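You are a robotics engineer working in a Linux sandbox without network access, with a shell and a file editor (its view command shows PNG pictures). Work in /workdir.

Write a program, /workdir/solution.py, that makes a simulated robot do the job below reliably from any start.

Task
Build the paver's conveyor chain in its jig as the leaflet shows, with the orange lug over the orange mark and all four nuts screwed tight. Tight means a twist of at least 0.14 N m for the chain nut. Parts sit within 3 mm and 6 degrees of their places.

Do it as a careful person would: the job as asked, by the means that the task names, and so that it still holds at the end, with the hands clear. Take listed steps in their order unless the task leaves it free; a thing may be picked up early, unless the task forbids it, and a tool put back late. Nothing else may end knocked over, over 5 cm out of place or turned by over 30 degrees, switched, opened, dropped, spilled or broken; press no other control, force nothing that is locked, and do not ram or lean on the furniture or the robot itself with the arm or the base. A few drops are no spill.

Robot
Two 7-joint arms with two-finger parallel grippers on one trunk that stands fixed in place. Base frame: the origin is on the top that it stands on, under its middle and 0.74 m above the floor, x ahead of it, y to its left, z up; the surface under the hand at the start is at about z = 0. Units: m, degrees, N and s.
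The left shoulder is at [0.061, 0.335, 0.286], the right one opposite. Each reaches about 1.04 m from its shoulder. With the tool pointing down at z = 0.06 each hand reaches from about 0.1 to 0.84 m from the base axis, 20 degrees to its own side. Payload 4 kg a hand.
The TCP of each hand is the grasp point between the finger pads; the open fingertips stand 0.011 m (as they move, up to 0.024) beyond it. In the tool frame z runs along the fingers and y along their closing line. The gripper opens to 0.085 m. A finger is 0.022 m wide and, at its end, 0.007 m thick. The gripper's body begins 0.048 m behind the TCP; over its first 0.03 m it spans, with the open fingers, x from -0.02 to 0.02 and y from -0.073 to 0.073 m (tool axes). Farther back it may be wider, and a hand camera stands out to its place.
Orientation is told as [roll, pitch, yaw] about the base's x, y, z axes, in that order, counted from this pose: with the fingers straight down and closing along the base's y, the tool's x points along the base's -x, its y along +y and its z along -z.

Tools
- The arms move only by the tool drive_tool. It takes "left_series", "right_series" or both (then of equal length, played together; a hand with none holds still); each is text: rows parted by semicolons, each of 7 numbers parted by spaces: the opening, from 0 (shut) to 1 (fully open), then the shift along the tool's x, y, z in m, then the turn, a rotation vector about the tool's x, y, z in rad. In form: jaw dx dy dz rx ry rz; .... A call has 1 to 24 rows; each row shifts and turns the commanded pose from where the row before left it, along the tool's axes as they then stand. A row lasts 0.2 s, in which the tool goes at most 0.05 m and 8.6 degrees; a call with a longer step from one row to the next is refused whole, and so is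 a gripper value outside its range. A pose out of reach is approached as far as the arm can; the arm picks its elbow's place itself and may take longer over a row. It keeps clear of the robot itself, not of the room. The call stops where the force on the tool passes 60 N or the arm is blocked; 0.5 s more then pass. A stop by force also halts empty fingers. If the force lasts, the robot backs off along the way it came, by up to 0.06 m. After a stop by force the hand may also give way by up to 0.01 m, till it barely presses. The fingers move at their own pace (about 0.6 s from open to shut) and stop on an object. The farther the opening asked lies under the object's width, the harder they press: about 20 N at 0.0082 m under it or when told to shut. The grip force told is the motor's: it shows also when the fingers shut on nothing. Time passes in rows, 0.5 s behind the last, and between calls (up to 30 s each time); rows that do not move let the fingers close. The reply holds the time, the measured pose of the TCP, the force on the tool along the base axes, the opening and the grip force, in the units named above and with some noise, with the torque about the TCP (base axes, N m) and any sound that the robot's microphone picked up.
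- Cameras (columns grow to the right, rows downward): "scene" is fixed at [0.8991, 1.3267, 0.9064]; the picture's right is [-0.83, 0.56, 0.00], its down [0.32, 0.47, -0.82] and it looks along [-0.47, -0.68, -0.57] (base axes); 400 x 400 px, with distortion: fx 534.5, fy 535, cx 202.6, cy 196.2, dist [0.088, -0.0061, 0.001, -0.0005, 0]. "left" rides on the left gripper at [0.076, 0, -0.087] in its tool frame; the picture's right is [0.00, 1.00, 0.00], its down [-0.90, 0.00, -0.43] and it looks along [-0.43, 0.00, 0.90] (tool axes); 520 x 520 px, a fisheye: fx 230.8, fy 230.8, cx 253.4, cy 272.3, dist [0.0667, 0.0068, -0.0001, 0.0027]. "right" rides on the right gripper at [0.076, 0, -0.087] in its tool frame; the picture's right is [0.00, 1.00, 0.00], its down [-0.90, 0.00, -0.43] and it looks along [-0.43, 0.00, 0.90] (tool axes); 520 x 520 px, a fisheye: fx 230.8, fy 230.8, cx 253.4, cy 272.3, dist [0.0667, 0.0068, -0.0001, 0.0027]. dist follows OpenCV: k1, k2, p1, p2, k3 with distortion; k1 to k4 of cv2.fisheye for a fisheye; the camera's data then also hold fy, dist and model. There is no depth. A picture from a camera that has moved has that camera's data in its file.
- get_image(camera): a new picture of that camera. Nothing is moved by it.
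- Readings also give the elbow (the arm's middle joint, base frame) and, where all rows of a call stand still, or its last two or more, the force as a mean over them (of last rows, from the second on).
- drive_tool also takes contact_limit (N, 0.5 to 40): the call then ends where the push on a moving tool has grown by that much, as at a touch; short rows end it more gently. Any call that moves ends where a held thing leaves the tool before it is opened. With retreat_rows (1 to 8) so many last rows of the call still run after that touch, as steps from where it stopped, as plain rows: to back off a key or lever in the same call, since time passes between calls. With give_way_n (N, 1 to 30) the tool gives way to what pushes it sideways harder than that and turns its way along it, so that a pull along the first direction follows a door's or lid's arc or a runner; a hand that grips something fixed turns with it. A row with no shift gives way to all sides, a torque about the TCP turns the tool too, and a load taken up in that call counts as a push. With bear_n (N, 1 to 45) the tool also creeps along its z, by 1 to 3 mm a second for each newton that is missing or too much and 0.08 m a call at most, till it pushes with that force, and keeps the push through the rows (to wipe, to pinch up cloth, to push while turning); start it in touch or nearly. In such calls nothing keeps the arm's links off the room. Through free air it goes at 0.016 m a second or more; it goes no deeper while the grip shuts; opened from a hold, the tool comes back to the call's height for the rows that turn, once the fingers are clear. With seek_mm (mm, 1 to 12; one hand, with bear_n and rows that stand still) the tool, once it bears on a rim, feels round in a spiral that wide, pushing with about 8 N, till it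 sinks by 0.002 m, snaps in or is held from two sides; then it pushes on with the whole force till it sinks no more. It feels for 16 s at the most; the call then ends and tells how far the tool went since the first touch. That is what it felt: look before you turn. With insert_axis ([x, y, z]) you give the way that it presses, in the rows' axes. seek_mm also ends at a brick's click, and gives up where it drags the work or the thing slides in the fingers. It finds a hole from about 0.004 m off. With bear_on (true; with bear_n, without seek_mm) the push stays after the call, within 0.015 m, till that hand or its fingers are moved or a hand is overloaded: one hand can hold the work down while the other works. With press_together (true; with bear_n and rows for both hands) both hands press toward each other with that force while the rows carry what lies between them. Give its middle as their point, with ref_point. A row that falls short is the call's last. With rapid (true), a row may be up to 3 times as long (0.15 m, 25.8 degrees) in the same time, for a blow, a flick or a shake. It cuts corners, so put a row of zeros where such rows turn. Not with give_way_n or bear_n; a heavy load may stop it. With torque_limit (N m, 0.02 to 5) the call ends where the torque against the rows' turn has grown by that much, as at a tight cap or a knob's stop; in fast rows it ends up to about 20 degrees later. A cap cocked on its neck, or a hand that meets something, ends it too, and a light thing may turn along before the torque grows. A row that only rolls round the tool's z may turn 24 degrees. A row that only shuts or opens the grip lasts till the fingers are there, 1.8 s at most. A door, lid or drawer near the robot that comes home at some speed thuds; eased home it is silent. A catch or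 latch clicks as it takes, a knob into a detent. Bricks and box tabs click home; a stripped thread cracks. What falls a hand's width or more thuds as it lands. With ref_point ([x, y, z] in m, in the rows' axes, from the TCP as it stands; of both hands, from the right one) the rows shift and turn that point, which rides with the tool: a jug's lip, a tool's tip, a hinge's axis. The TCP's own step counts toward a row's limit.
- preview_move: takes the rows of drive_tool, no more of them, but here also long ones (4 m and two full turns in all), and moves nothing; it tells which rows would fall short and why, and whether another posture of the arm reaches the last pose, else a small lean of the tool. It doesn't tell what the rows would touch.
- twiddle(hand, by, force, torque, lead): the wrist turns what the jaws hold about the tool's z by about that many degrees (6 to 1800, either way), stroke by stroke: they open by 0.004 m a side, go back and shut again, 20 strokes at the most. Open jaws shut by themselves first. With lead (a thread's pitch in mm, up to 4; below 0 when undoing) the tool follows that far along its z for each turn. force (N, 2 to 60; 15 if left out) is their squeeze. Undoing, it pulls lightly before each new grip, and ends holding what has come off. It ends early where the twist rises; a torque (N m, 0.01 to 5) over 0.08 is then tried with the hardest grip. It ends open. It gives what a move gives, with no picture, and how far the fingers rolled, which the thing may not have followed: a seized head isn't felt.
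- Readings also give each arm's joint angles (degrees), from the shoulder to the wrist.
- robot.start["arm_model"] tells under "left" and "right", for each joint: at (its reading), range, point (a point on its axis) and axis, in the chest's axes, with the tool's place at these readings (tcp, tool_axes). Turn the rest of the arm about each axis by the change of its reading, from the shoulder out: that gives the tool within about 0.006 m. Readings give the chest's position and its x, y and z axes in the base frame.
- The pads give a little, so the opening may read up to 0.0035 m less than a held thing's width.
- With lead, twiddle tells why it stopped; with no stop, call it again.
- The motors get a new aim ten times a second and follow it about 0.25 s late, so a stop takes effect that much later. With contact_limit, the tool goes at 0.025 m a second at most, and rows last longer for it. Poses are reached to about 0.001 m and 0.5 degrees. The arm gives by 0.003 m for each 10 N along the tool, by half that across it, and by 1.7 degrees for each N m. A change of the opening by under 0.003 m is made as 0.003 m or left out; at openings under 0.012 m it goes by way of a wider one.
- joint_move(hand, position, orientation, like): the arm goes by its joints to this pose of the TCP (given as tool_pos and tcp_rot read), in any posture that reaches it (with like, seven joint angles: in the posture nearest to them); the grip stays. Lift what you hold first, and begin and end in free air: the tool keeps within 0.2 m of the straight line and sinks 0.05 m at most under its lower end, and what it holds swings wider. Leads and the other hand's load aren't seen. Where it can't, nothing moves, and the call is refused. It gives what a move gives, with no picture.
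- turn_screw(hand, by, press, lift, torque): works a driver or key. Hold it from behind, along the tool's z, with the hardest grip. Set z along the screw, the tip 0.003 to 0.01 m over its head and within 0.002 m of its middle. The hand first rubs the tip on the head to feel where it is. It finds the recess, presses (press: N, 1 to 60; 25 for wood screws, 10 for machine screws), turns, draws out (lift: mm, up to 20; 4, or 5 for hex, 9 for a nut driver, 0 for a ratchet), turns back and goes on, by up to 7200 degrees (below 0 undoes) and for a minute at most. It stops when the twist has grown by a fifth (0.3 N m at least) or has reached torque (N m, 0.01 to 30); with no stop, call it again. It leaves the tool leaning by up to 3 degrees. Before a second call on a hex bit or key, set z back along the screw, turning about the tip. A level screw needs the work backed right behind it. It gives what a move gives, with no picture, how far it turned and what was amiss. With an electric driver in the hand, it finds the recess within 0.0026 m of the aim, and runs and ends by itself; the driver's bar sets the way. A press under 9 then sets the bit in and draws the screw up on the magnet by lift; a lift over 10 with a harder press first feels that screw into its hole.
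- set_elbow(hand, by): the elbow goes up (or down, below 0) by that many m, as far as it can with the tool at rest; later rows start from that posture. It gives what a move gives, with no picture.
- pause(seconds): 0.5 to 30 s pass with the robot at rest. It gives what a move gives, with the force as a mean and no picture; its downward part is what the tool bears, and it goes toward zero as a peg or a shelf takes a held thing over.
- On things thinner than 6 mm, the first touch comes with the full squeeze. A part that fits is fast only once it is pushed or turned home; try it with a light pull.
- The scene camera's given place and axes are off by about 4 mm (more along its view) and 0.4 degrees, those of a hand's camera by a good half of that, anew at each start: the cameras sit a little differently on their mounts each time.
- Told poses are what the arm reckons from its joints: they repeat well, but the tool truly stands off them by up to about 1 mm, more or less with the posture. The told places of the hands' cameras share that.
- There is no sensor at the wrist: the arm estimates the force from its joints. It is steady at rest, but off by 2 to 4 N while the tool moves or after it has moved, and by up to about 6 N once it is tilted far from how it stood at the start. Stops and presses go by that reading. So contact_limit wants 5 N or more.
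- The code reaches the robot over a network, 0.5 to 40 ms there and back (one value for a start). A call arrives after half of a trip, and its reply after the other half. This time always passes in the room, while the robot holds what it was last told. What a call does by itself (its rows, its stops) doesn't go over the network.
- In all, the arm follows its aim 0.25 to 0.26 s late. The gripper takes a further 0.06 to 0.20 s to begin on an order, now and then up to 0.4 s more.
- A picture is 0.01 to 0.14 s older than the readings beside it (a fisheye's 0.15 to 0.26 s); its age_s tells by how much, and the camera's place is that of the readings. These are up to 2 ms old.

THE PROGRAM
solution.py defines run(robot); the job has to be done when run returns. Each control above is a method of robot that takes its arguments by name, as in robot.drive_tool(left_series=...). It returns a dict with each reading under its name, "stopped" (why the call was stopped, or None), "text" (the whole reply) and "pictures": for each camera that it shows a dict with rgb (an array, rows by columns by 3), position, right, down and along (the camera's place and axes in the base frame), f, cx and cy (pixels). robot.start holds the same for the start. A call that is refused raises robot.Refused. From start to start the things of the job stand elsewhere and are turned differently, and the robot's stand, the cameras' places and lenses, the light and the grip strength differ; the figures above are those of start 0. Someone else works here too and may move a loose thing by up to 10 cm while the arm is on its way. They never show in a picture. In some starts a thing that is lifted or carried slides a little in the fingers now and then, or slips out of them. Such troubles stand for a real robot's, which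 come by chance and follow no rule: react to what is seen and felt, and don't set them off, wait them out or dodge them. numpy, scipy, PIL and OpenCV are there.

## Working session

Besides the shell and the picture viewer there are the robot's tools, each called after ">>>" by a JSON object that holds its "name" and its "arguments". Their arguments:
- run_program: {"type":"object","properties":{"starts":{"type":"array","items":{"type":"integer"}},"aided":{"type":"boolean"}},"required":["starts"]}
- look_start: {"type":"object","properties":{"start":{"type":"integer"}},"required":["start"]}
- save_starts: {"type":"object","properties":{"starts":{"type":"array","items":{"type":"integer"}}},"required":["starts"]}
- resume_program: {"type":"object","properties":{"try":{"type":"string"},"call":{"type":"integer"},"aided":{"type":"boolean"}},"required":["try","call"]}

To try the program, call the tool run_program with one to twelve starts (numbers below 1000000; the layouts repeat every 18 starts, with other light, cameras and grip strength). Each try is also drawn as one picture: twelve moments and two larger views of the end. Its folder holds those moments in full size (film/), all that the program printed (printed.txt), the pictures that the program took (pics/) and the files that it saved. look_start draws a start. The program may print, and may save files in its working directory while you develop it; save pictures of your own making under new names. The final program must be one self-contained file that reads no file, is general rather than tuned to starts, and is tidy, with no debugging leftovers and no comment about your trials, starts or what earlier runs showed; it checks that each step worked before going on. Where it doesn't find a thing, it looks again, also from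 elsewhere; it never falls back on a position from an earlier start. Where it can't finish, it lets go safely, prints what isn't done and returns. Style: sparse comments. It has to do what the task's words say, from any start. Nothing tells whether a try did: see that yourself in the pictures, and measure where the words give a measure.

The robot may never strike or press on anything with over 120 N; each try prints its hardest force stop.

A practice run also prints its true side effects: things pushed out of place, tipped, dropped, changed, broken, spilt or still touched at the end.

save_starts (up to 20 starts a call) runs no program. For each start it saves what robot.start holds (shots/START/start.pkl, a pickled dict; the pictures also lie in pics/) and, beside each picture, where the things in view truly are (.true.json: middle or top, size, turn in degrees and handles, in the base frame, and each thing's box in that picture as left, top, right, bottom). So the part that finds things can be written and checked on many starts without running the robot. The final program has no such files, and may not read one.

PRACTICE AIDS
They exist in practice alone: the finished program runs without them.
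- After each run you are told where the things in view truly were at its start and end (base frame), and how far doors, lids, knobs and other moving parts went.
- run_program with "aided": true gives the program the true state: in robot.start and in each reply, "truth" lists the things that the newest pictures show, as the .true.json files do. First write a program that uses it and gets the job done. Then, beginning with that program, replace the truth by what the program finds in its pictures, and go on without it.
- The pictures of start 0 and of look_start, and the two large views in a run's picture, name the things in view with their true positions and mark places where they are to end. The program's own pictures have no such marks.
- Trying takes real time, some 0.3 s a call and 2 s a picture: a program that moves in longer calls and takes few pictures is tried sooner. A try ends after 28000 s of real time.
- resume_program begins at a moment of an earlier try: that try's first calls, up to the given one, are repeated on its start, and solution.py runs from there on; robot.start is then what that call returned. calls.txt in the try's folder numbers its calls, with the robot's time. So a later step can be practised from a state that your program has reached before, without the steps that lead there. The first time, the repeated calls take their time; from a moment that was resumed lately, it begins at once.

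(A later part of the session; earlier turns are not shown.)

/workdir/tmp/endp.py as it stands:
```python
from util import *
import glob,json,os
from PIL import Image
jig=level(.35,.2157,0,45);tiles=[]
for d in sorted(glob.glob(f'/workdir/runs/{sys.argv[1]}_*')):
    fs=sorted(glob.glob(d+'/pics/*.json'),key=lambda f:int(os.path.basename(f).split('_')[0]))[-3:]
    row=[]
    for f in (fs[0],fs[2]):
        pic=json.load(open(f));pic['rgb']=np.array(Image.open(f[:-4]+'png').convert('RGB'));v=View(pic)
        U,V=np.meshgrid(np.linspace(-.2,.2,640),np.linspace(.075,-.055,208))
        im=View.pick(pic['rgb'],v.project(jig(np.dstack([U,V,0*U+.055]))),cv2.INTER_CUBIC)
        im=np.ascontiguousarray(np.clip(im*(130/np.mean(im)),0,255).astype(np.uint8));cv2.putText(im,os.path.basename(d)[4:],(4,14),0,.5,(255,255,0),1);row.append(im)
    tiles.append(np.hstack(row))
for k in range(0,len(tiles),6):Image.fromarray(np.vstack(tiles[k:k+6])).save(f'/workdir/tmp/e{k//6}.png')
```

View /workdir/tmp/e0.png

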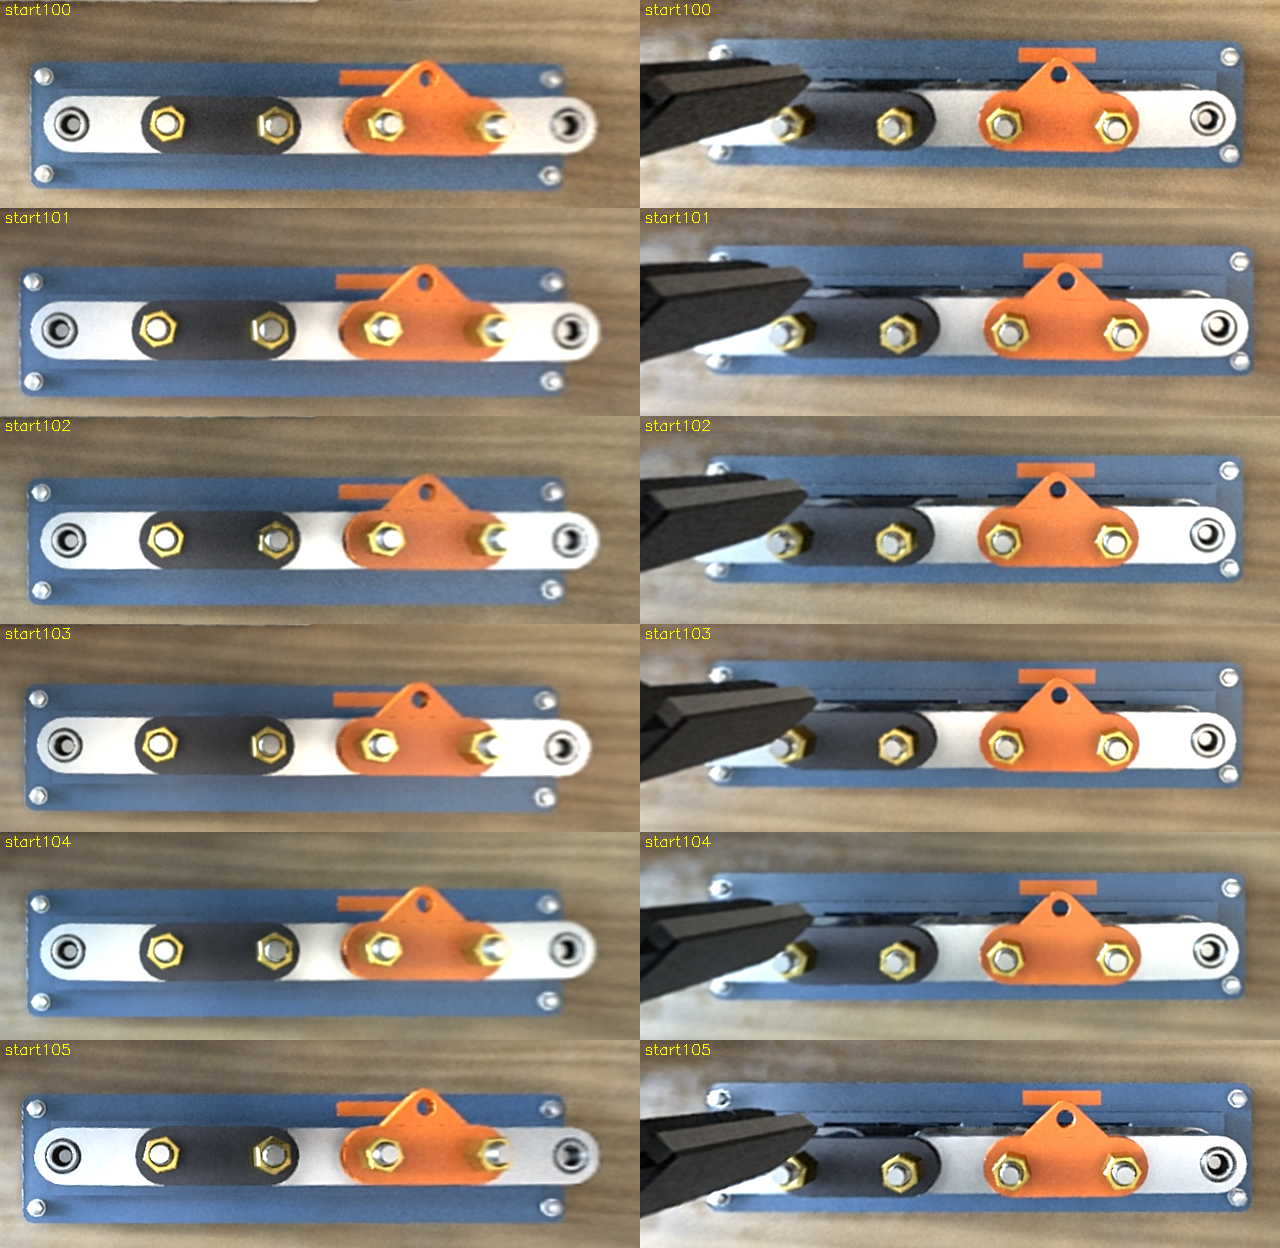

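View /workdir/tmp/e1.png

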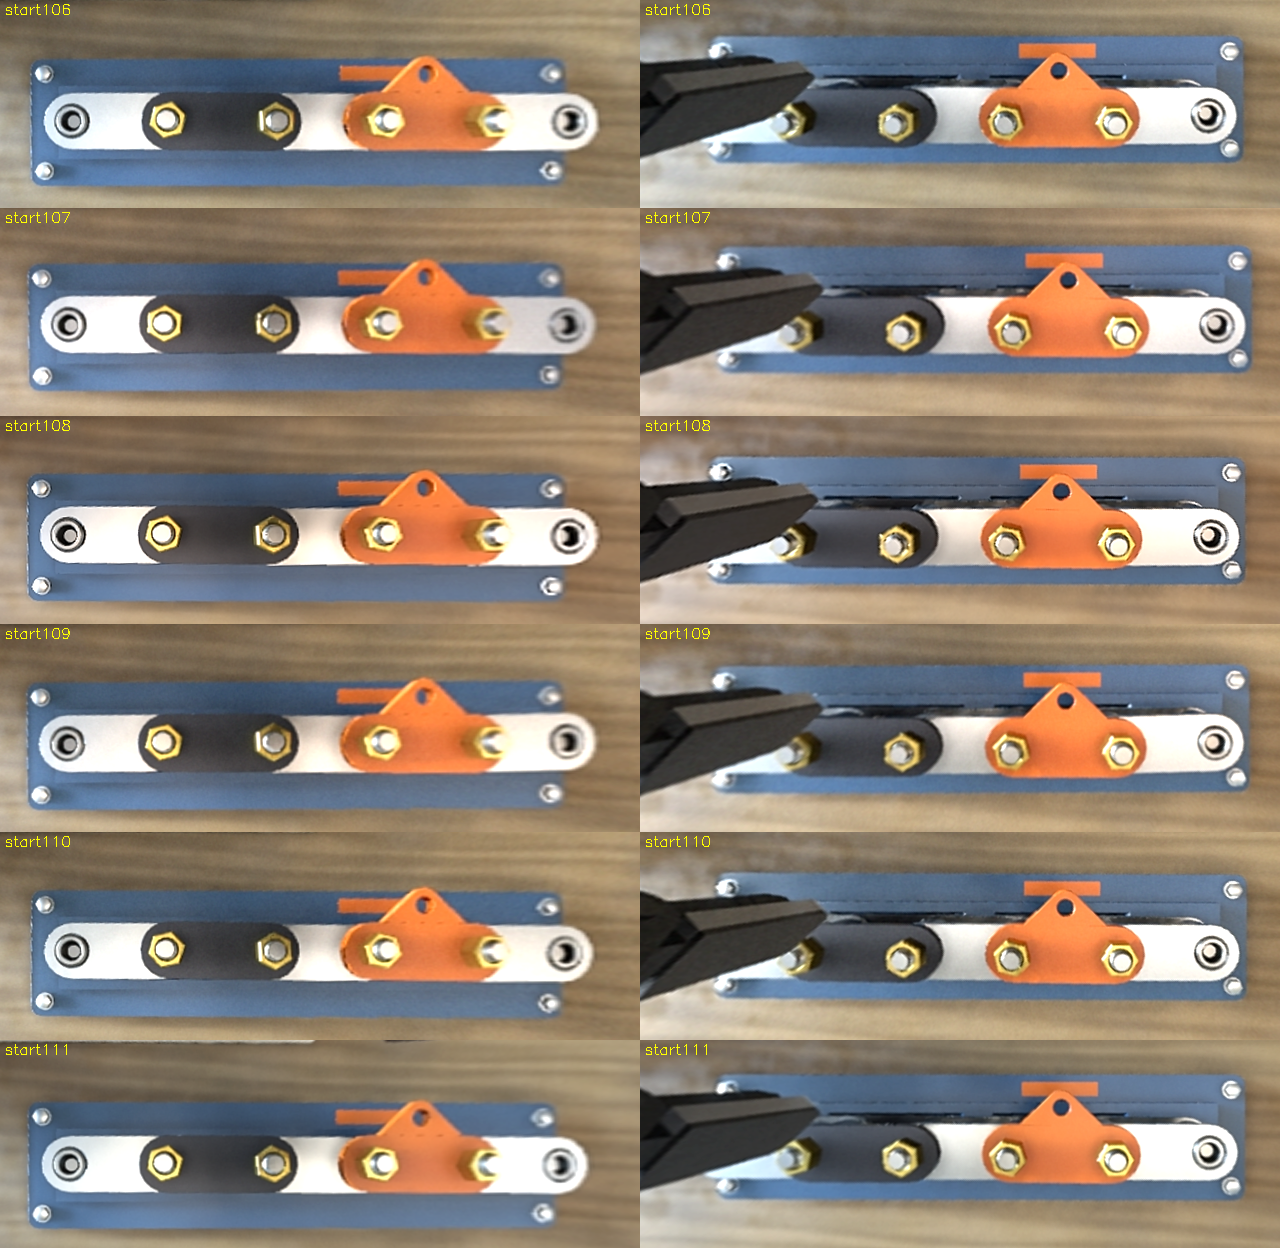

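```bash
cd /workdir && grep -h "twiddle" runs/020_start8[0-2]/dbg.txt | grep -v "None |" | cut -c1-420 | head -3; echo; grep -h "twiddle" runs/0{19,20}_*/dbg.txt | grep -v "None |" | sed 's/.*\] [0-9.]* //; s/|.*//' | sed 's/[0-9]\{3,\}/N/g' | sort | uniq -c | sort -rn | head; cmp solution.py bak/solution_v8.py && echo unchanged
```

```text
 824.3     twiddle {'hand': 'left', 'by': 1800, 'torque': 0.25, 'lead': 1.75} [0.4183, 0.2837, 0.0862] [0.1, 0.3, 47.7] 0.0292 the twist at the wrist rose to the torque asked for | ['fingers rolled: 296.0', 'strokes: 4', 'stopped: the twist at the wrist rose to the torque asked for']
1018.2     twiddle {'hand': 'left', 'by': 1800, 'torque': 0.25, 'lead': 1.75} [0.373, 0.2389, 0.0863] [0.1, 0.5, 30.0] 0.0292 the twist at the wrist rose to the torque asked for | ['fingers rolled: 321.0', 'strokes: 4', 'stopped: the twist at the wrist rose to the torque asked for']
1214.9     twiddle {'hand': 'left', 'by': 1800, 'torque': 0.25, 'lead': 1.75} [0.3279, 0.1938, 0.0856] [0.4, 0.2, 18.3] 0.0292 the twist at the wrist rose to the torque asked for | ['fingers rolled: 296.0', 'strokes: 4', 'stopped: the twist at the wrist rose to the torque asked for']

     92 the twist at the wrist rose to the torque asked for 
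      1 the grip shut on nothing 
unchanged
```

>>> {"name": "run_program", "arguments": {"starts": [112,113,114,115,116,117,118,119,120,121,122,123]}}

```text
start 112: the program ran to its end; ended at 1527 s after 607 calls; force stops 0; side effects: none; picture: runs/025_start112/film.png
truly, at the start (base frame, m): pin link middle [0.51, 0.259, 0.032], turned -139.0 degrees; pin link middle [0.528, 0.531, 0.032], turned 107.0 degrees; bushed link middle [0.261, 0.417, 0.019], turned -45.0 degrees; inner side bar middle [0.231, 0.288, 0.016], turned -45.0 degrees; bushed link middle [0.386, 0.446, 0.019], turned -39.0 degrees; inner side bar middle [0.185, 0.241, 0.016], turned -45.0 degrees; bushed link middle [0.359, 0.559, 0.019], turned -139.0 degrees; inner side bar middle [0.138, 0.194, 0.016], turned -45.0 degrees; chain roller middle [0.146, 0.064, 0.013], turned -170.0 degrees; chain roller middle [0.18, -0.194, 0.013], turned 123.0 degrees; chain roller middle [0.314, -0.061, 0.013], turned -15.0 degrees; chain roller middle [0.183, -0.022, 0.013], turned 42.0 degrees; chain roller middle [0.14, -0.083, 0.013], turned -45.0 degrees; chain roller middle [0.316, 0.047, 0.013], turned 180.0 degrees; outer side bar middle [0.091, 0.148, 0.016], turned -45.0 degrees; slat lug bar middle [0.037, 0.093, 0.016], turned -45.0 degrees
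truly, at the end (base frame, m): pin link middle [0.305, 0.171, 0.042], turned -135.0 degrees; pin link middle [0.395, 0.26, 0.042], turned 45.0 degrees; bushed link middle [0.26, 0.126, 0.035], turned -136.0 degrees; inner side bar middle [0.44, 0.305, 0.05], turned 45.0 degrees; bushed link middle [0.44, 0.305, 0.035], turned 45.0 degrees; inner side bar middle [0.26, 0.126, 0.05], turned 45.0 degrees; bushed link middle [0.35, 0.215, 0.035], turned -135.0 degrees; inner side bar middle [0.351, 0.215, 0.05], turned 45.0 degrees; chain roller middle [0.327, 0.193, 0.035], turned -33.0 degrees; chain roller middle [0.237, 0.104, 0.035], turned -12.0 degrees; chain roller middle [0.463, 0.328, 0.035], turned 79.0 degrees; chain roller middle [0.283, 0.148, 0.035], turned -117.0 degrees; outer side bar middle [0.305, 0.171, 0.057], turned -135.0 degrees; slat lug bar middle [0.387, 0.268, 0.057], turned -135.0 degrees; chain nut middle [0.283, 0.149, 0.065], turned -40.0 degrees; chain nut middle [0.328, 0.193, 0.065], turned -125.0 degrees
Trying again: the pin link has moved.
Trying again: lifting the nut was stopped (stopped in row 3 (left hand): the held thing left the tool; the commanded pose is now the measured one).
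The chain is built and its nuts are tight.

start 113: the program ran to its end; ended at 1440 s after 576 calls; force stops 0; side effects: none; picture: runs/025_start113/film.png
truly, at the start (base frame, m): pin link middle [0.295, 0.349, 0.032], turned -61.0 degrees; pin link middle [0.572, 0.463, 0.032], turned 120.0 degrees; bushed link middle [0.426, 0.495, 0.019], turned 53.0 degrees; inner side bar middle [0.231, 0.288, 0.016], turned -45.0 degrees; bushed link middle [0.299, 0.49, 0.019], turned 14.0 degrees; inner side bar middle [0.187, 0.244, 0.016], turned -44.0 degrees; bushed link middle [0.408, 0.661, 0.019], turned 60.0 degrees; inner side bar middle [0.138, 0.195, 0.016], turned -45.0 degrees; chain roller middle [0.262, -0.084, 0.013], turned 6.0 degrees; chain roller middle [0.257, 0.012, 0.013], turned 113.0 degrees; chain roller middle [0.166, -0.074, 0.013], turned 75.0 degrees; chain roller middle [0.321, -0.132, 0.013], turned 3.0 degrees; chain roller middle [0.158, 0.041, 0.013], turned -112.0 degrees; chain roller middle [0.029, 0.235, 0.013], turned -21.0 degrees; outer side bar middle [0.091, 0.148, 0.016], turned -45.0 degrees; slat lug bar middle [0.037, 0.093, 0.016], turned -45.0 degrees
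truly, at the end (base frame, m): pin link middle [0.305, 0.171, 0.042], turned -135.0 degrees; pin link middle [0.395, 0.261, 0.042], turned 44.0 degrees; bushed link middle [0.26, 0.126, 0.035], turned 45.0 degrees; inner side bar middle [0.44, 0.305, 0.05], turned 45.0 degrees; bushed link middle [0.44, 0.305, 0.035], turned 45.0 degrees; inner side bar middle [0.26, 0.127, 0.05], turned 45.0 degrees; bushed link middle [0.35, 0.216, 0.035], turned 45.0 degrees; inner side bar middle [0.35, 0.216, 0.05], turned 45.0 degrees; chain roller middle [0.417, 0.283, 0.035], turned 110.0 degrees; chain roller middle [0.373, 0.238, 0.035], turned -139.0 degrees; chain roller middle [0.462, 0.328, 0.035], turned -169.0 degrees; chain roller middle [0.283, 0.149, 0.035], turned 122.0 degrees; chain roller middle [0.327, 0.194, 0.035], turned 4.0 degrees; chain roller middle [0.238, 0.104, 0.035], turned -52.0 degrees; outer side bar middle [0.305, 0.171, 0.057], turned -135.0 degrees; slat lug bar middle [0.387, 0.268, 0.057], turned -136.0 degrees
Trying again: the pin link has moved.
Trying again: lifting the roller was stopped (it fell short).
The chain is built and its nuts are tight.

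start 114: the program ran to its end; ended at 1427 s after 568 calls; force stops 0; side effects: none; picture: runs/025_start114/film.png
truly, at the start (base frame, m): pin link middle [0.471, 0.487, 0.032], turned 124.0 degrees; pin link middle [0.572, 0.548, 0.032], turned 179.0 degrees; bushed link middle [0.34, 0.422, 0.019], turned 19.0 degrees; inner side bar middle [0.231, 0.288, 0.016], turned -45.0 degrees; bushed link middle [0.207, 0.443, 0.019], turned -144.0 degrees; inner side bar middle [0.194, 0.233, 0.016], turned -46.0 degrees; bushed link middle [0.378, 0.581, 0.019], turned -77.0 degrees; inner side bar middle [0.138, 0.195, 0.016], turned -45.0 degrees; chain roller middle [0.429, 0.171, 0.013], turned 155.0 degrees; chain roller middle [0.3, 0.021, 0.013], turned -12.0 degrees; chain roller middle [0.22, -0.142, 0.013], turned -131.0 degrees; chain roller middle [-0.069, 0.152, 0.013], turned 119.0 degrees; chain roller middle [0.186, 0.01, 0.013], turned -13.0 degrees; chain roller middle [0.402, 0.12, 0.013], turned -134.0 degrees; outer side bar middle [0.091, 0.148, 0.016], turned -45.0 degrees; slat lug bar middle [0.037, 0.093, 0.016], turned -45.0 degrees
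truly, at the end (base frame, m): pin link middle [0.395, 0.261, 0.042], turned 44.0 degrees; pin link middle [0.305, 0.171, 0.042], turned 44.0 degrees; bushed link middle [0.35, 0.216, 0.035], turned 45.0 degrees; inner side bar middle [0.35, 0.216, 0.05], turned 45.0 degrees; bushed link middle [0.26, 0.126, 0.035], turned 45.0 degrees; inner side bar middle [0.44, 0.305, 0.05], turned 46.0 degrees; bushed link middle [0.44, 0.305, 0.035], turned -134.0 degrees; inner side bar middle [0.26, 0.126, 0.05], turned 45.0 degrees; chain roller middle [0.283, 0.148, 0.035], turned -132.0 degrees; chain roller middle [0.461, 0.328, 0.035], turned -10.0 degrees; chain roller middle [0.237, 0.104, 0.035], turned 131.0 degrees; chain roller middle [0.372, 0.239, 0.035], turned 106.0 degrees; chain roller middle [0.327, 0.193, 0.035], turned -101.0 degrees; outer side bar middle [0.305, 0.171, 0.057], turned -136.0 degrees; slat lug bar middle [0.387, 0.268, 0.057], turned -136.0 degrees; chain nut middle [0.282, 0.149, 0.065], turned -30.0 degrees
The chain is built and its nuts are tight.

start 115: the program ran to its end; ended at 1415 s after 562 calls; force stops 0; side effects: none; picture: runs/025_start115/film.png
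truly, at the start (base frame, m): pin link middle [0.364, 0.583, 0.032], turned 71.0 degrees; pin link middle [0.616, 0.519, 0.032], turned -33.0 degrees; bushed link middle [0.252, 0.401, 0.019], turned 117.0 degrees; inner side bar middle [0.246, 0.301, 0.016], turned -46.0 degrees; bushed link middle [0.379, 0.437, 0.019], turned -41.0 degrees; inner side bar middle [0.184, 0.241, 0.016], turned -45.0 degrees; bushed link middle [0.569, 0.372, 0.019], turned -53.0 degrees; inner side bar middle [0.138, 0.195, 0.016], turned -45.0 degrees; chain roller middle [0.344, 0.311, 0.013], turned -80.0 degrees; chain roller middle [0.028, -0.084, 0.013], turned 53.0 degrees; chain roller middle [0.318, 0.071, 0.013], turned -16.0 degrees; chain roller middle [0.314, -0.114, 0.013], turned 12.0 degrees; chain roller middle [0.243, -0.02, 0.013], turned -127.0 degrees; chain roller middle [0.389, 0.127, 0.013], turned -93.0 degrees; outer side bar middle [0.091, 0.148, 0.016], turned -45.0 degrees; slat lug bar middle [0.037, 0.093, 0.016], turned -45.0 degrees
truly, at the end (base frame, m): pin link middle [0.305, 0.171, 0.042], turned 44.0 degrees; pin link middle [0.395, 0.261, 0.042], turned -136.0 degrees; bushed link middle [0.26, 0.126, 0.035], turned 45.0 degrees; inner side bar middle [0.44, 0.305, 0.05], turned 45.0 degrees; bushed link middle [0.44, 0.305, 0.035], turned 45.0 degrees; inner side bar middle [0.26, 0.126, 0.05], turned 45.0 degrees; bushed link middle [0.35, 0.216, 0.035], turned 45.0 degrees; inner side bar middle [0.35, 0.216, 0.05], turned 45.0 degrees; chain roller middle [0.463, 0.328, 0.035], turned 7.0 degrees; chain roller middle [0.238, 0.103, 0.035], turned 23.0 degrees; chain roller middle [0.283, 0.149, 0.035], turned 145.0 degrees; chain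 roller middle [0.327, 0.193, 0.035], turned -21.0 degrees; outer side bar middle [0.305, 0.171, 0.057], turned -135.0 degrees; slat lug bar middle [0.387, 0.269, 0.057], turned -136.0 degrees; chain nut middle [0.372, 0.239, 0.065], turned 4.0 degrees; chain nut middle [0.328, 0.193, 0.065], turned 107.0 degrees
The chain is built and its nuts are tight.

start 116: the program ran to its end; ended at 1658 s after 688 calls; force stops 0; side effects: none; picture: runs/025_start116/film.png
truly, at the start (base frame, m): pin link middle [0.568, 0.323, 0.032], turned -128.0 degrees; pin link middle [0.526, 0.504, 0.032], turned -54.0 degrees; bushed link middle [0.421, 0.609, 0.019], turned -78.0 degrees; inner side bar middle [0.231, 0.288, 0.016], turned -45.0 degrees; bushed link middle [0.317, 0.348, 0.019], turned 46.0 degrees; inner side bar middle [0.175, 0.234, 0.016], turned -45.0 degrees; bushed link middle [0.244, 0.513, 0.019], turned 42.0 degrees; inner side bar middle [0.138, 0.195, 0.016], turned -45.0 degrees; chain roller middle [0.152, 0.356, 0.013], turned 96.0 degrees; chain roller middle [0.292, 0.002, 0.013], turned -106.0 degrees; chain roller middle [0.169, -0.083, 0.013], turned 112.0 degrees; chain roller middle [0.167, 0.025, 0.013], turned 110.0 degrees; chain roller middle [0.375, -0.127, 0.013], turned -138.0 degrees; chain roller middle [0.093, -0.009, 0.013], turned 47.0 degrees; outer side bar middle [0.107, 0.148, 0.016], turned -44.0 degrees; slat lug bar middle [0.037, 0.093, 0.016], turned -45.0 degrees
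truly, at the end (base frame, m): pin link middle [0.305, 0.171, 0.042], turned -136.0 degrees; pin link middle [0.394, 0.261, 0.042], turned -135.0 degrees; bushed link middle [0.35, 0.216, 0.035], turned -134.0 degrees; inner side bar middle [0.44, 0.305, 0.05], turned 45.0 degrees; bushed link middle [0.26, 0.126, 0.035], turned -135.0 degrees; inner side bar middle [0.35, 0.215, 0.05], turned 45.0 degrees; bushed link middle [0.44, 0.305, 0.035], turned 45.0 degrees; inner side bar middle [0.26, 0.127, 0.05], turned 45.0 degrees; chain roller middle [0.327, 0.193, 0.035], turned 142.0 degrees; chain roller middle [0.418, 0.283, 0.035], turned -3.0 degrees; chain roller middle [0.462, 0.328, 0.035], turned -131.0 degrees; chain roller middle [0.372, 0.238, 0.035], turned -129.0 degrees; chain roller middle [0.237, 0.104, 0.035], turned -159.0 degrees; chain roller middle [0.282, 0.149, 0.035], turned 80.0 degrees; outer side bar middle [0.305, 0.171, 0.057], turned -135.0 degrees; slat lug bar middle [0.387, 0.269, 0.057], turned -135.0 degrees
Trying again: lifting the roller was stopped (stopped in row 3 (left hand): the held thing left the tool; the commanded pose is now the measured one).
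Trying again: the right arm was stopped on its way: stopped in row 12 (right hand): the held thing left the tool; the commanded pose is now the measured one.
Trying again: the right arm was stopped on its way: stopped in row 5 (right hand): the held thing left the tool; the commanded pose is now the measured one.
Trying again: lifting the lug bar was stopped (stopped in row 3 (right hand): the held thing left the tool; the commanded pose is now the measured one).
The chain is built and its nuts are tight.

start 117: the program ran to its end; ended at 1603 s after 662 calls; force stops 0; side effects: none; picture: runs/025_start117/film.png
truly, at the start (base frame, m): pin link middle [0.359, 0.593, 0.032], turned -148.0 degrees; pin link middle [0.629, 0.584, 0.032], turned 69.0 degrees; bushed link middle [0.29, 0.414, 0.019], turned -109.0 degrees; inner side bar middle [0.219, 0.292, 0.016], turned -46.0 degrees; bushed link middle [0.71, 0.397, 0.019], turned 83.0 degrees; inner side bar middle [0.184, 0.241, 0.016], turned -45.0 degrees; bushed link middle [0.408, 0.455, 0.019], turned -36.0 degrees; inner side bar middle [0.138, 0.195, 0.016], turned -45.0 degrees; chain roller middle [0.184, 0.452, 0.013], turned 154.0 degrees; chain roller middle [0.18, 0.009, 0.013], turned 175.0 degrees; chain roller middle [0.166, -0.085, 0.013], turned -18.0 degrees; chain roller middle [0.08, -0.097, 0.013], turned -1.0 degrees; chain roller middle [0.283, -0.049, 0.013], turned 168.0 degrees; chain roller middle [0.355, -0.18, 0.013], turned 125.0 degrees; outer side bar middle [0.094, 0.152, 0.016], turned -44.0 degrees; slat lug bar middle [0.037, 0.093, 0.016], turned -45.0 degrees
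truly, at the end (base frame, m): pin link middle [0.305, 0.171, 0.042], turned 45.0 degrees; pin link middle [0.395, 0.261, 0.042], turned 45.0 degrees; bushed link middle [0.26, 0.126, 0.035], turned 46.0 degrees; inner side bar middle [0.35, 0.216, 0.05], turned 45.0 degrees; bushed link middle [0.44, 0.306, 0.035], turned 45.0 degrees; inner side bar middle [0.26, 0.126, 0.05], turned 45.0 degrees; bushed link middle [0.35, 0.216, 0.035], turned 45.0 degrees; inner side bar middle [0.44, 0.305, 0.05], turned 45.0 degrees; chain roller middle [0.238, 0.103, 0.035], turned 5.0 degrees; chain roller middle [0.418, 0.283, 0.035], turned -65.0 degrees; chain roller middle [0.327, 0.194, 0.035], turned 133.0 degrees; chain roller middle [0.462, 0.328, 0.035], turned -85.0 degrees; chain roller middle [0.283, 0.149, 0.035], turned -102.0 degrees; outer side bar middle [0.305, 0.171, 0.057], turned -135.0 degrees; slat lug bar middle [0.387, 0.269, 0.057], turned -135.0 degrees; chain nut middle [0.418, 0.283, 0.065], turned -104.0 degrees
Trying again: the left arm was stopped on its way: stopped in row 3 (left hand): the held thing left the tool; the commanded pose is now the measured one.
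Trying again: the left arm was stopped on its way: stopped in row 5 (left hand): the held thing left the tool; the commanded pose is now the measured one.
Trying again: the left arm was stopped on its way: stopped in row 4 (left hand): the held thing left the tool; the commanded pose is now the measured one.
The chain is built and its nuts are tight.

start 118: the program ran to its end; ended at 1633 s after 683 calls; force stops 0; side effects: none; picture: runs/025_start118/film.png
truly, at the start (base frame, m): pin link middle [0.573, 0.576, 0.032], turned -98.0 degrees; pin link middle [0.608, 0.437, 0.032], turned -99.0 degrees; bushed link middle [0.253, 0.471, 0.019], turned -122.0 degrees; inner side bar middle [0.225, 0.283, 0.016], turned -44.0 degrees; bushed link middle [0.326, 0.402, 0.019], turned -104.0 degrees; inner side bar middle [0.185, 0.241, 0.016], turned -45.0 degrees; bushed link middle [0.433, 0.492, 0.019], turned -34.0 degrees; inner side bar middle [0.138, 0.194, 0.016], turned -45.0 degrees; chain roller middle [0.209, -0.05, 0.013], turned -104.0 degrees; chain roller middle [0.319, 0.053, 0.013], turned 37.0 degrees; chain roller middle [0.049, 0.228, 0.013], turned -50.0 degrees; chain roller middle [0.162, 0.04, 0.013], turned 43.0 degrees; chain roller middle [0.276, -0.083, 0.013], turned 132.0 degrees; chain roller middle [0.084, -0.082, 0.013], turned -36.0 degrees; outer side bar middle [0.091, 0.148, 0.016], turned -45.0 degrees; slat lug bar middle [0.036, 0.094, 0.016], turned -47.0 degrees
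truly, at the end (base frame, m): pin link middle [0.305, 0.171, 0.042], turned -135.0 degrees; pin link middle [0.395, 0.26, 0.042], turned -135.0 degrees; bushed link middle [0.26, 0.126, 0.035], turned -135.0 degrees; inner side bar middle [0.44, 0.305, 0.05], turned 45.0 degrees; bushed link middle [0.44, 0.305, 0.035], turned -135.0 degrees; inner side bar middle [0.26, 0.126, 0.05], turned 45.0 degrees; bushed link middle [0.35, 0.215, 0.035], turned 45.0 degrees; inner side bar middle [0.35, 0.215, 0.05], turned 45.0 degrees; chain roller middle [0.328, 0.193, 0.035], turned 4.0 degrees; chain roller middle [0.373, 0.238, 0.035], turned 124.0 degrees; chain roller middle [0.238, 0.104, 0.035], turned 37.0 degrees; chain roller middle [0.463, 0.327, 0.035], turned 158.0 degrees; chain roller middle [0.418, 0.282, 0.035], turned -125.0 degrees; chain roller middle [0.283, 0.149, 0.035], turned 115.0 degrees; outer side bar middle [0.305, 0.171, 0.057], turned -135.0 degrees; slat lug bar middle [0.387, 0.268, 0.057], turned -136.0 degrees
Trying again: the left arm was stopped on its way: stopped in row 9 (left hand): the held thing left the tool; the commanded pose is now the measured one.
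Trying again: lifting the lug bar was stopped (stopped in row 3 (left hand): the held thing left the tool; the commanded pose is now the measured one).
Trying again: lifting the lug bar was stopped (stopped in row 3 (left hand): the held thing left the tool; the commanded pose is now the measured one).
Trying again: the lug bar has moved.
The chain is built and its nuts are tight.

start 119: the program ran to its end; ended at 1526 s after 622 calls; force stops 0; side effects: none; picture: runs/025_start119/film.png
truly, at the start (base frame, m): pin link middle [0.483, 0.563, 0.032], turned -44.0 degrees; pin link middle [0.276, 0.466, 0.032], turned -140.0 degrees; bushed link middle [0.657, 0.314, 0.019], turned 86.0 degrees; inner side bar middle [0.231, 0.288, 0.016], turned -45.0 degrees; bushed link middle [0.303, 0.362, 0.019], turned -67.0 degrees; inner side bar middle [0.185, 0.241, 0.016], turned -45.0 degrees; bushed link middle [0.589, 0.595, 0.019], turned -177.0 degrees; inner side bar middle [0.138, 0.194, 0.016], turned -45.0 degrees; chain roller middle [0.377, 0.109, 0.013], turned -106.0 degrees; chain roller middle [0.241, -0.099, 0.013], turned -46.0 degrees; chain roller middle [0.129, -0.074, 0.013], turned -131.0 degrees; chain roller middle [0.213, -0.038, 0.013], turned 36.0 degrees; chain roller middle [0.472, 0.173, 0.013], turned 75.0 degrees; chain roller middle [0.287, -0.019, 0.013], turned -138.0 degrees; outer side bar middle [0.091, 0.148, 0.016], turned -45.0 degrees; slat lug bar middle [0.037, 0.093, 0.016], turned -45.0 degrees
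truly, at the end (base frame, m): pin link middle [0.395, 0.261, 0.042], turned -136.0 degrees; pin link middle [0.305, 0.171, 0.042], turned -136.0 degrees; bushed link middle [0.439, 0.305, 0.035], turned 45.0 degrees; inner side bar middle [0.439, 0.306, 0.05], turned 45.0 degrees; bushed link middle [0.26, 0.126, 0.035], turned 45.0 degrees; inner side bar middle [0.261, 0.126, 0.05], turned 45.0 degrees; bushed link middle [0.35, 0.215, 0.035], turned -134.0 degrees; inner side bar middle [0.35, 0.216, 0.05], turned 46.0 degrees; chain roller middle [0.417, 0.283, 0.035], turned -29.0 degrees; chain roller middle [0.283, 0.148, 0.035], turned 59.0 degrees; chain roller middle [0.328, 0.193, 0.035], turned -10.0 degrees; chain roller middle [0.462, 0.329, 0.035], turned 138.0 degrees; chain roller middle [0.237, 0.104, 0.035], turned 164.0 degrees; outer side bar middle [0.305, 0.17, 0.057], turned -135.0 degrees; slat lug bar middle [0.387, 0.268, 0.057], turned -135.0 degrees; chain nut middle [0.372, 0.238, 0.065], turned 3.0 degrees
Trying again: the pin link has moved.
Trying again: the nut does not go on.
The chain is built and its nuts are tight.

start 120: the program ran to its end; ended at 1437 s after 578 calls; force stops 0; side effects: none; picture: runs/025_start120/film.png
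truly, at the start (base frame, m): pin link middle [0.542, 0.458, 0.032], turned 68.0 degrees; pin link middle [0.447, 0.666, 0.032], turned -126.0 degrees; bushed link middle [0.21, 0.427, 0.019], turned 18.0 degrees; inner side bar middle [0.231, 0.288, 0.016], turned -45.0 degrees; bushed link middle [0.478, 0.562, 0.019], turned 87.0 degrees; inner side bar middle [0.184, 0.241, 0.016], turned -45.0 degrees; bushed link middle [0.685, 0.317, 0.019], turned 44.0 degrees; inner side bar middle [0.131, 0.188, 0.016], turned -45.0 degrees; chain roller middle [0.326, 0.036, 0.013], turned 164.0 degrees; chain roller middle [0.202, -0.073, 0.013], turned -111.0 degrees; chain roller middle [0.416, 0.172, 0.013], turned -136.0 degrees; chain roller middle [0.257, -0.215, 0.013], turned -11.0 degrees; chain roller middle [0.408, 0.1, 0.013], turned -122.0 degrees; chain roller middle [0.063, -0.054, 0.013], turned 113.0 degrees; outer side bar middle [0.093, 0.15, 0.016], turned -45.0 degrees; slat lug bar middle [0.037, 0.093, 0.016], turned -45.0 degrees
truly, at the end (base frame, m): pin link middle [0.395, 0.261, 0.042], turned 45.0 degrees; pin link middle [0.305, 0.171, 0.042], turned -136.0 degrees; bushed link middle [0.26, 0.126, 0.035], turned -134.0 degrees; inner side bar middle [0.44, 0.305, 0.05], turned 45.0 degrees; bushed link middle [0.44, 0.306, 0.035], turned 45.0 degrees; inner side bar middle [0.351, 0.215, 0.05], turned 45.0 degrees; bushed link middle [0.351, 0.216, 0.035], turned 45.0 degrees; inner side bar middle [0.26, 0.127, 0.05], turned -134.0 degrees; chain roller middle [0.462, 0.328, 0.035], turned -104.0 degrees; chain roller middle [0.283, 0.149, 0.035], turned -43.0 degrees; chain roller middle [0.328, 0.193, 0.035], turned 98.0 degrees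; chain roller middle [0.238, 0.103, 0.035], turned 66.0 degrees; outer side bar middle [0.305, 0.171, 0.057], turned -136.0 degrees; slat lug bar middle [0.387, 0.269, 0.057], turned -135.0 degrees; chain nut middle [0.328, 0.193, 0.065], turned 48.0 degrees; chain nut middle [0.372, 0.239, 0.065], turned 122.0 degrees
The chain is built and its nuts are tight.

start 121: the program ran to its end; ended at 1419 s after 564 calls; force stops 0; side effects: none; picture: runs/025_start121/film.png
truly, at the start (base frame, m): pin link middle [0.501, 0.588, 0.032], turned 132.0 degrees; pin link middle [0.48, 0.189, 0.032], turned 39.0 degrees; bushed link middle [0.237, 0.422, 0.019], turned -171.0 degrees; inner side bar middle [0.231, 0.288, 0.016], turned -45.0 degrees; bushed link middle [0.603, 0.387, 0.019], turned -35.0 degrees; inner side bar middle [0.184, 0.241, 0.016], turned -45.0 degrees; bushed link middle [0.471, 0.481, 0.019], turned -10.0 degrees; inner side bar middle [0.135, 0.191, 0.016], turned -43.0 degrees; chain roller middle [0.201, 0.018, 0.013], turned -30.0 degrees; chain roller middle [-0.048, 0.145, 0.013], turned 3.0 degrees; chain roller middle [0.318, -0.044, 0.013], turned -88.0 degrees; chain roller middle [0.133, 0.038, 0.013], turned -87.0 degrees; chain roller middle [0.293, 0.049, 0.013], turned 118.0 degrees; chain roller middle [0.178, -0.04, 0.013], turned -144.0 degrees; outer side bar middle [0.091, 0.148, 0.016], turned -45.0 degrees; slat lug bar middle [0.037, 0.093, 0.016], turned -45.0 degrees
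truly, at the end (base frame, m): pin link middle [0.395, 0.261, 0.042], turned 44.0 degrees; pin link middle [0.305, 0.171, 0.042], turned 45.0 degrees; bushed link middle [0.26, 0.126, 0.035], turned -135.0 degrees; inner side bar middle [0.44, 0.305, 0.05], turned 46.0 degrees; bushed link middle [0.44, 0.305, 0.035], turned 45.0 degrees; inner side bar middle [0.26, 0.127, 0.05], turned 45.0 degrees; bushed link middle [0.35, 0.216, 0.035], turned 45.0 degrees; inner side bar middle [0.35, 0.216, 0.05], turned 45.0 degrees; chain roller middle [0.373, 0.239, 0.035], turned 119.0 degrees; chain roller middle [0.237, 0.104, 0.035], turned 4.0 degrees; chain roller middle [0.283, 0.148, 0.035], turned 89.0 degrees; chain roller middle [0.327, 0.194, 0.035], turned -30.0 degrees; chain roller middle [0.462, 0.328, 0.035], turned -149.0 degrees; outer side bar middle [0.305, 0.171, 0.057], turned -135.0 degrees; slat lug bar middle [0.387, 0.268, 0.057], turned -135.0 degrees; chain nut middle [0.282, 0.149, 0.065], turned 90.0 degrees
The chain is built and its nuts are tight.

start 122: the program ran to its end; ended at 1655 s after 698 calls; force stops 0; side effects: none; picture: runs/025_start122/film.png
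truly, at the start (base frame, m): pin link middle [0.477, 0.447, 0.032], turned -51.0 degrees; pin link middle [0.718, 0.347, 0.032], turned -169.0 degrees; bushed link middle [0.391, 0.425, 0.019], turned -24.0 degrees; inner side bar middle [0.231, 0.288, 0.016], turned -45.0 degrees; bushed link middle [0.465, 0.634, 0.019], turned -103.0 degrees; inner side bar middle [0.192, 0.247, 0.016], turned -46.0 degrees; bushed link middle [0.184, 0.436, 0.019], turned 137.0 degrees; inner side bar middle [0.146, 0.188, 0.016], turned -44.0 degrees; chain roller middle [0.287, -0.107, 0.013], turned 102.0 degrees; chain roller middle [0.186, -0.026, 0.013], turned -79.0 degrees; chain roller middle [0.31, 0.032, 0.013], turned -153.0 degrees; chain roller middle [0.123, 0.039, 0.013], turned -76.0 degrees; chain roller middle [0.413, 0.127, 0.013], turned -28.0 degrees; chain roller middle [0.272, -0.027, 0.013], turned -90.0 degrees; outer side bar middle [0.091, 0.148, 0.016], turned -45.0 degrees; slat lug bar middle [0.037, 0.093, 0.016], turned -45.0 degrees
truly, at the end (base frame, m): pin link middle [0.395, 0.261, 0.042], turned -136.0 degrees; pin link middle [0.305, 0.171, 0.042], turned -135.0 degrees; bushed link middle [0.439, 0.305, 0.035], turned 45.0 degrees; inner side bar middle [0.35, 0.216, 0.05], turned 45.0 degrees; bushed link middle [0.349, 0.216, 0.035], turned -135.0 degrees; inner side bar middle [0.261, 0.126, 0.05], turned 45.0 degrees; bushed link middle [0.261, 0.126, 0.035], turned 45.0 degrees; inner side bar middle [0.439, 0.306, 0.05], turned 45.0 degrees; chain roller middle [0.372, 0.238, 0.035], turned -155.0 degrees; chain roller middle [0.327, 0.194, 0.035], turned -63.0 degrees; chain roller middle [0.238, 0.103, 0.035], turned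 -169.0 degrees; chain roller middle [0.462, 0.328, 0.035], turned 52.0 degrees; chain roller middle [0.283, 0.148, 0.035], turned 23.0 degrees; outer side bar middle [0.305, 0.171, 0.057], turned -134.0 degrees; slat lug bar middle [0.387, 0.269, 0.057], turned -136.0 degrees; chain nut middle [0.327, 0.194, 0.065], turned 166.0 degrees
Trying again: lifting the bushed link was stopped (stopped in row 3 (left hand): the held thing left the tool; the commanded pose is now the measured one).
Trying again: lifting the roller was stopped (stopped in row 3 (left hand): the held thing left the tool; the commanded pose is now the measured one).
Trying again: lifting the inner bar was stopped (stopped in row 3 (left hand): the held thing left the tool; the commanded pose is now the measured one).
Trying again: lifting the lug bar was stopped (stopped in row 3 (right hand): the held thing left the tool; the commanded pose is now the measured one).
Trying again: the nut may not have gone home.
The chain is built and its nuts are tight.

start 123: the program ran to its end; ended at 1435 s after 571 calls; force stops 0; side effects: none; picture: runs/025_start123/film.png
truly, at the start (base frame, m): pin link middle [0.522, 0.419, 0.032], turned -80.0 degrees; pin link middle [0.474, 0.555, 0.032], turned 106.0 degrees; bushed link middle [0.203, 0.447, 0.019], turned -69.0 degrees; inner side bar middle [0.231, 0.288, 0.016], turned -45.0 degrees; bushed link middle [0.317, 0.409, 0.019], turned 54.0 degrees; inner side bar middle [0.182, 0.239, 0.016], turned -43.0 degrees; bushed link middle [0.633, 0.549, 0.019], turned 155.0 degrees; inner side bar middle [0.138, 0.195, 0.016], turned -45.0 degrees; chain roller middle [0.102, -0.094, 0.013], turned 105.0 degrees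; chain roller middle [0.405, 0.131, 0.013], turned 71.0 degrees; chain roller middle [0.0, 0.185, 0.013], turned 97.0 degrees; chain roller middle [0.367, 0.058, 0.013], turned 175.0 degrees; chain roller middle [0.189, -0.018, 0.013], turned -37.0 degrees; chain roller middle [0.24, -0.076, 0.013], turned -64.0 degrees; outer side bar middle [0.091, 0.148, 0.016], turned -45.0 degrees; slat lug bar middle [0.037, 0.093, 0.016], turned -45.0 degrees
truly, at the end (base frame, m): pin link middle [0.394, 0.261, 0.042], turned -135.0 degrees; pin link middle [0.304, 0.171, 0.042], turned 45.0 degrees; bushed link middle [0.26, 0.126, 0.035], turned -135.0 degrees; inner side bar middle [0.439, 0.306, 0.05], turned 45.0 degrees; bushed link middle [0.35, 0.216, 0.035], turned 45.0 degrees; inner side bar middle [0.26, 0.127, 0.05], turned 45.0 degrees; bushed link middle [0.439, 0.305, 0.035], turned -135.0 degrees; inner side bar middle [0.35, 0.216, 0.05], turned 45.0 degrees; chain roller middle [0.327, 0.193, 0.035], turned -120.0 degrees; chain roller middle [0.461, 0.328, 0.035], turned 143.0 degrees; chain roller middle [0.237, 0.104, 0.035], turned 40.0 degrees; chain roller middle [0.282, 0.149, 0.035], turned -109.0 degrees; outer side bar middle [0.305, 0.171, 0.057], turned -135.0 degrees; slat lug bar middle [0.387, 0.269, 0.057], turned -135.0 degrees; chain nut middle [0.417, 0.283, 0.065], turned 79.0 degrees; chain nut middle [0.282, 0.149, 0.065], turned -148.0 degrees
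The chain is built and its nuts are tight.
```

```bash
cd /workdir/tmp && python endp.py 025; for d in ../runs/025_*; do echo -n "$(basename $d) twiddles $(grep -c twiddle $d/calls.txt) "; cmp -s $d/solution.py ../solution.py && echo -n same; echo " left-tool $(grep -c 'left the tool' $d/printed.txt) not-in-fingers $(grep -c 'not in the fingers' $d/printed.txt) other $(grep 'Trying' $d/printed.txt | grep -vc 'left the tool\|not in the fingers')"; done; cat ../runs/02[45]_*/printed.txt | grep -c 'left the tool'; grep -l 'left the tool\|not in the fingers' ../runs/02[45]_*/printed.txt | wc -l; grep twiddle ../runs/025_start122/calls.txt | tr '\n' ';'; echo; grep twiddle ../runs/025_start119/calls.txt | tr '\n' ';'
```

```text
025_start112 twiddles 12 same left-tool 1 not-in-fingers 0 other 1
025_start113 twiddles 12 same left-tool 0 not-in-fingers 0 other 2
025_start114 twiddles 12 same left-tool 0 not-in-fingers 0 other 0
025_start115 twiddles 12 same left-tool 0 not-in-fingers 0 other 0
025_start116 twiddles 12 same left-tool 4 not-in-fingers 0 other 0
025_start117 twiddles 12 same left-tool 3 not-in-fingers 0 other 0
025_start118 twiddles 12 same left-tool 3 not-in-fingers 0 other 1
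025_start119 twiddles 12 same left-tool 0 not-in-fingers 0 other 2
025_start120 twiddles 12 same left-tool 0 not-in-fingers 0 other 0
025_start121 twiddles 12 same left-tool 0 not-in-fingers 0 other 0
025_start122 twiddles 13 same left-tool 4 not-in-fingers 0 other 1
025_start123 twiddles 12 same left-tool 0 not-in-fingers 0 other 0
28
12
561 815.8 s twiddle;603 936.4 s twiddle;605 1007.1 s twiddle;607 1045.6 s twiddle;627 1129.2 s twiddle;629 1199.7 s twiddle;631 1238.2 s twiddle;651 1325.3 s twiddle;653 1396.1 s twiddle;655 1434.5 s twiddle;675 1520.3 s twiddle;677 1590.5 s twiddle;679 1629.2 s twiddle;
526 774.4 s twiddle;528 844.9 s twiddle;530 884.0 s twiddle;550 979.5 s twiddle;552 1050.3 s twiddle;554 1101.5 s twiddle;574 1189.2 s twiddle;576 1260.8 s twiddle;578 1299.5 s twiddle;599 1388.2 s twiddle;601 1459.0 s twiddle;603 1497.6 s twiddle;
```

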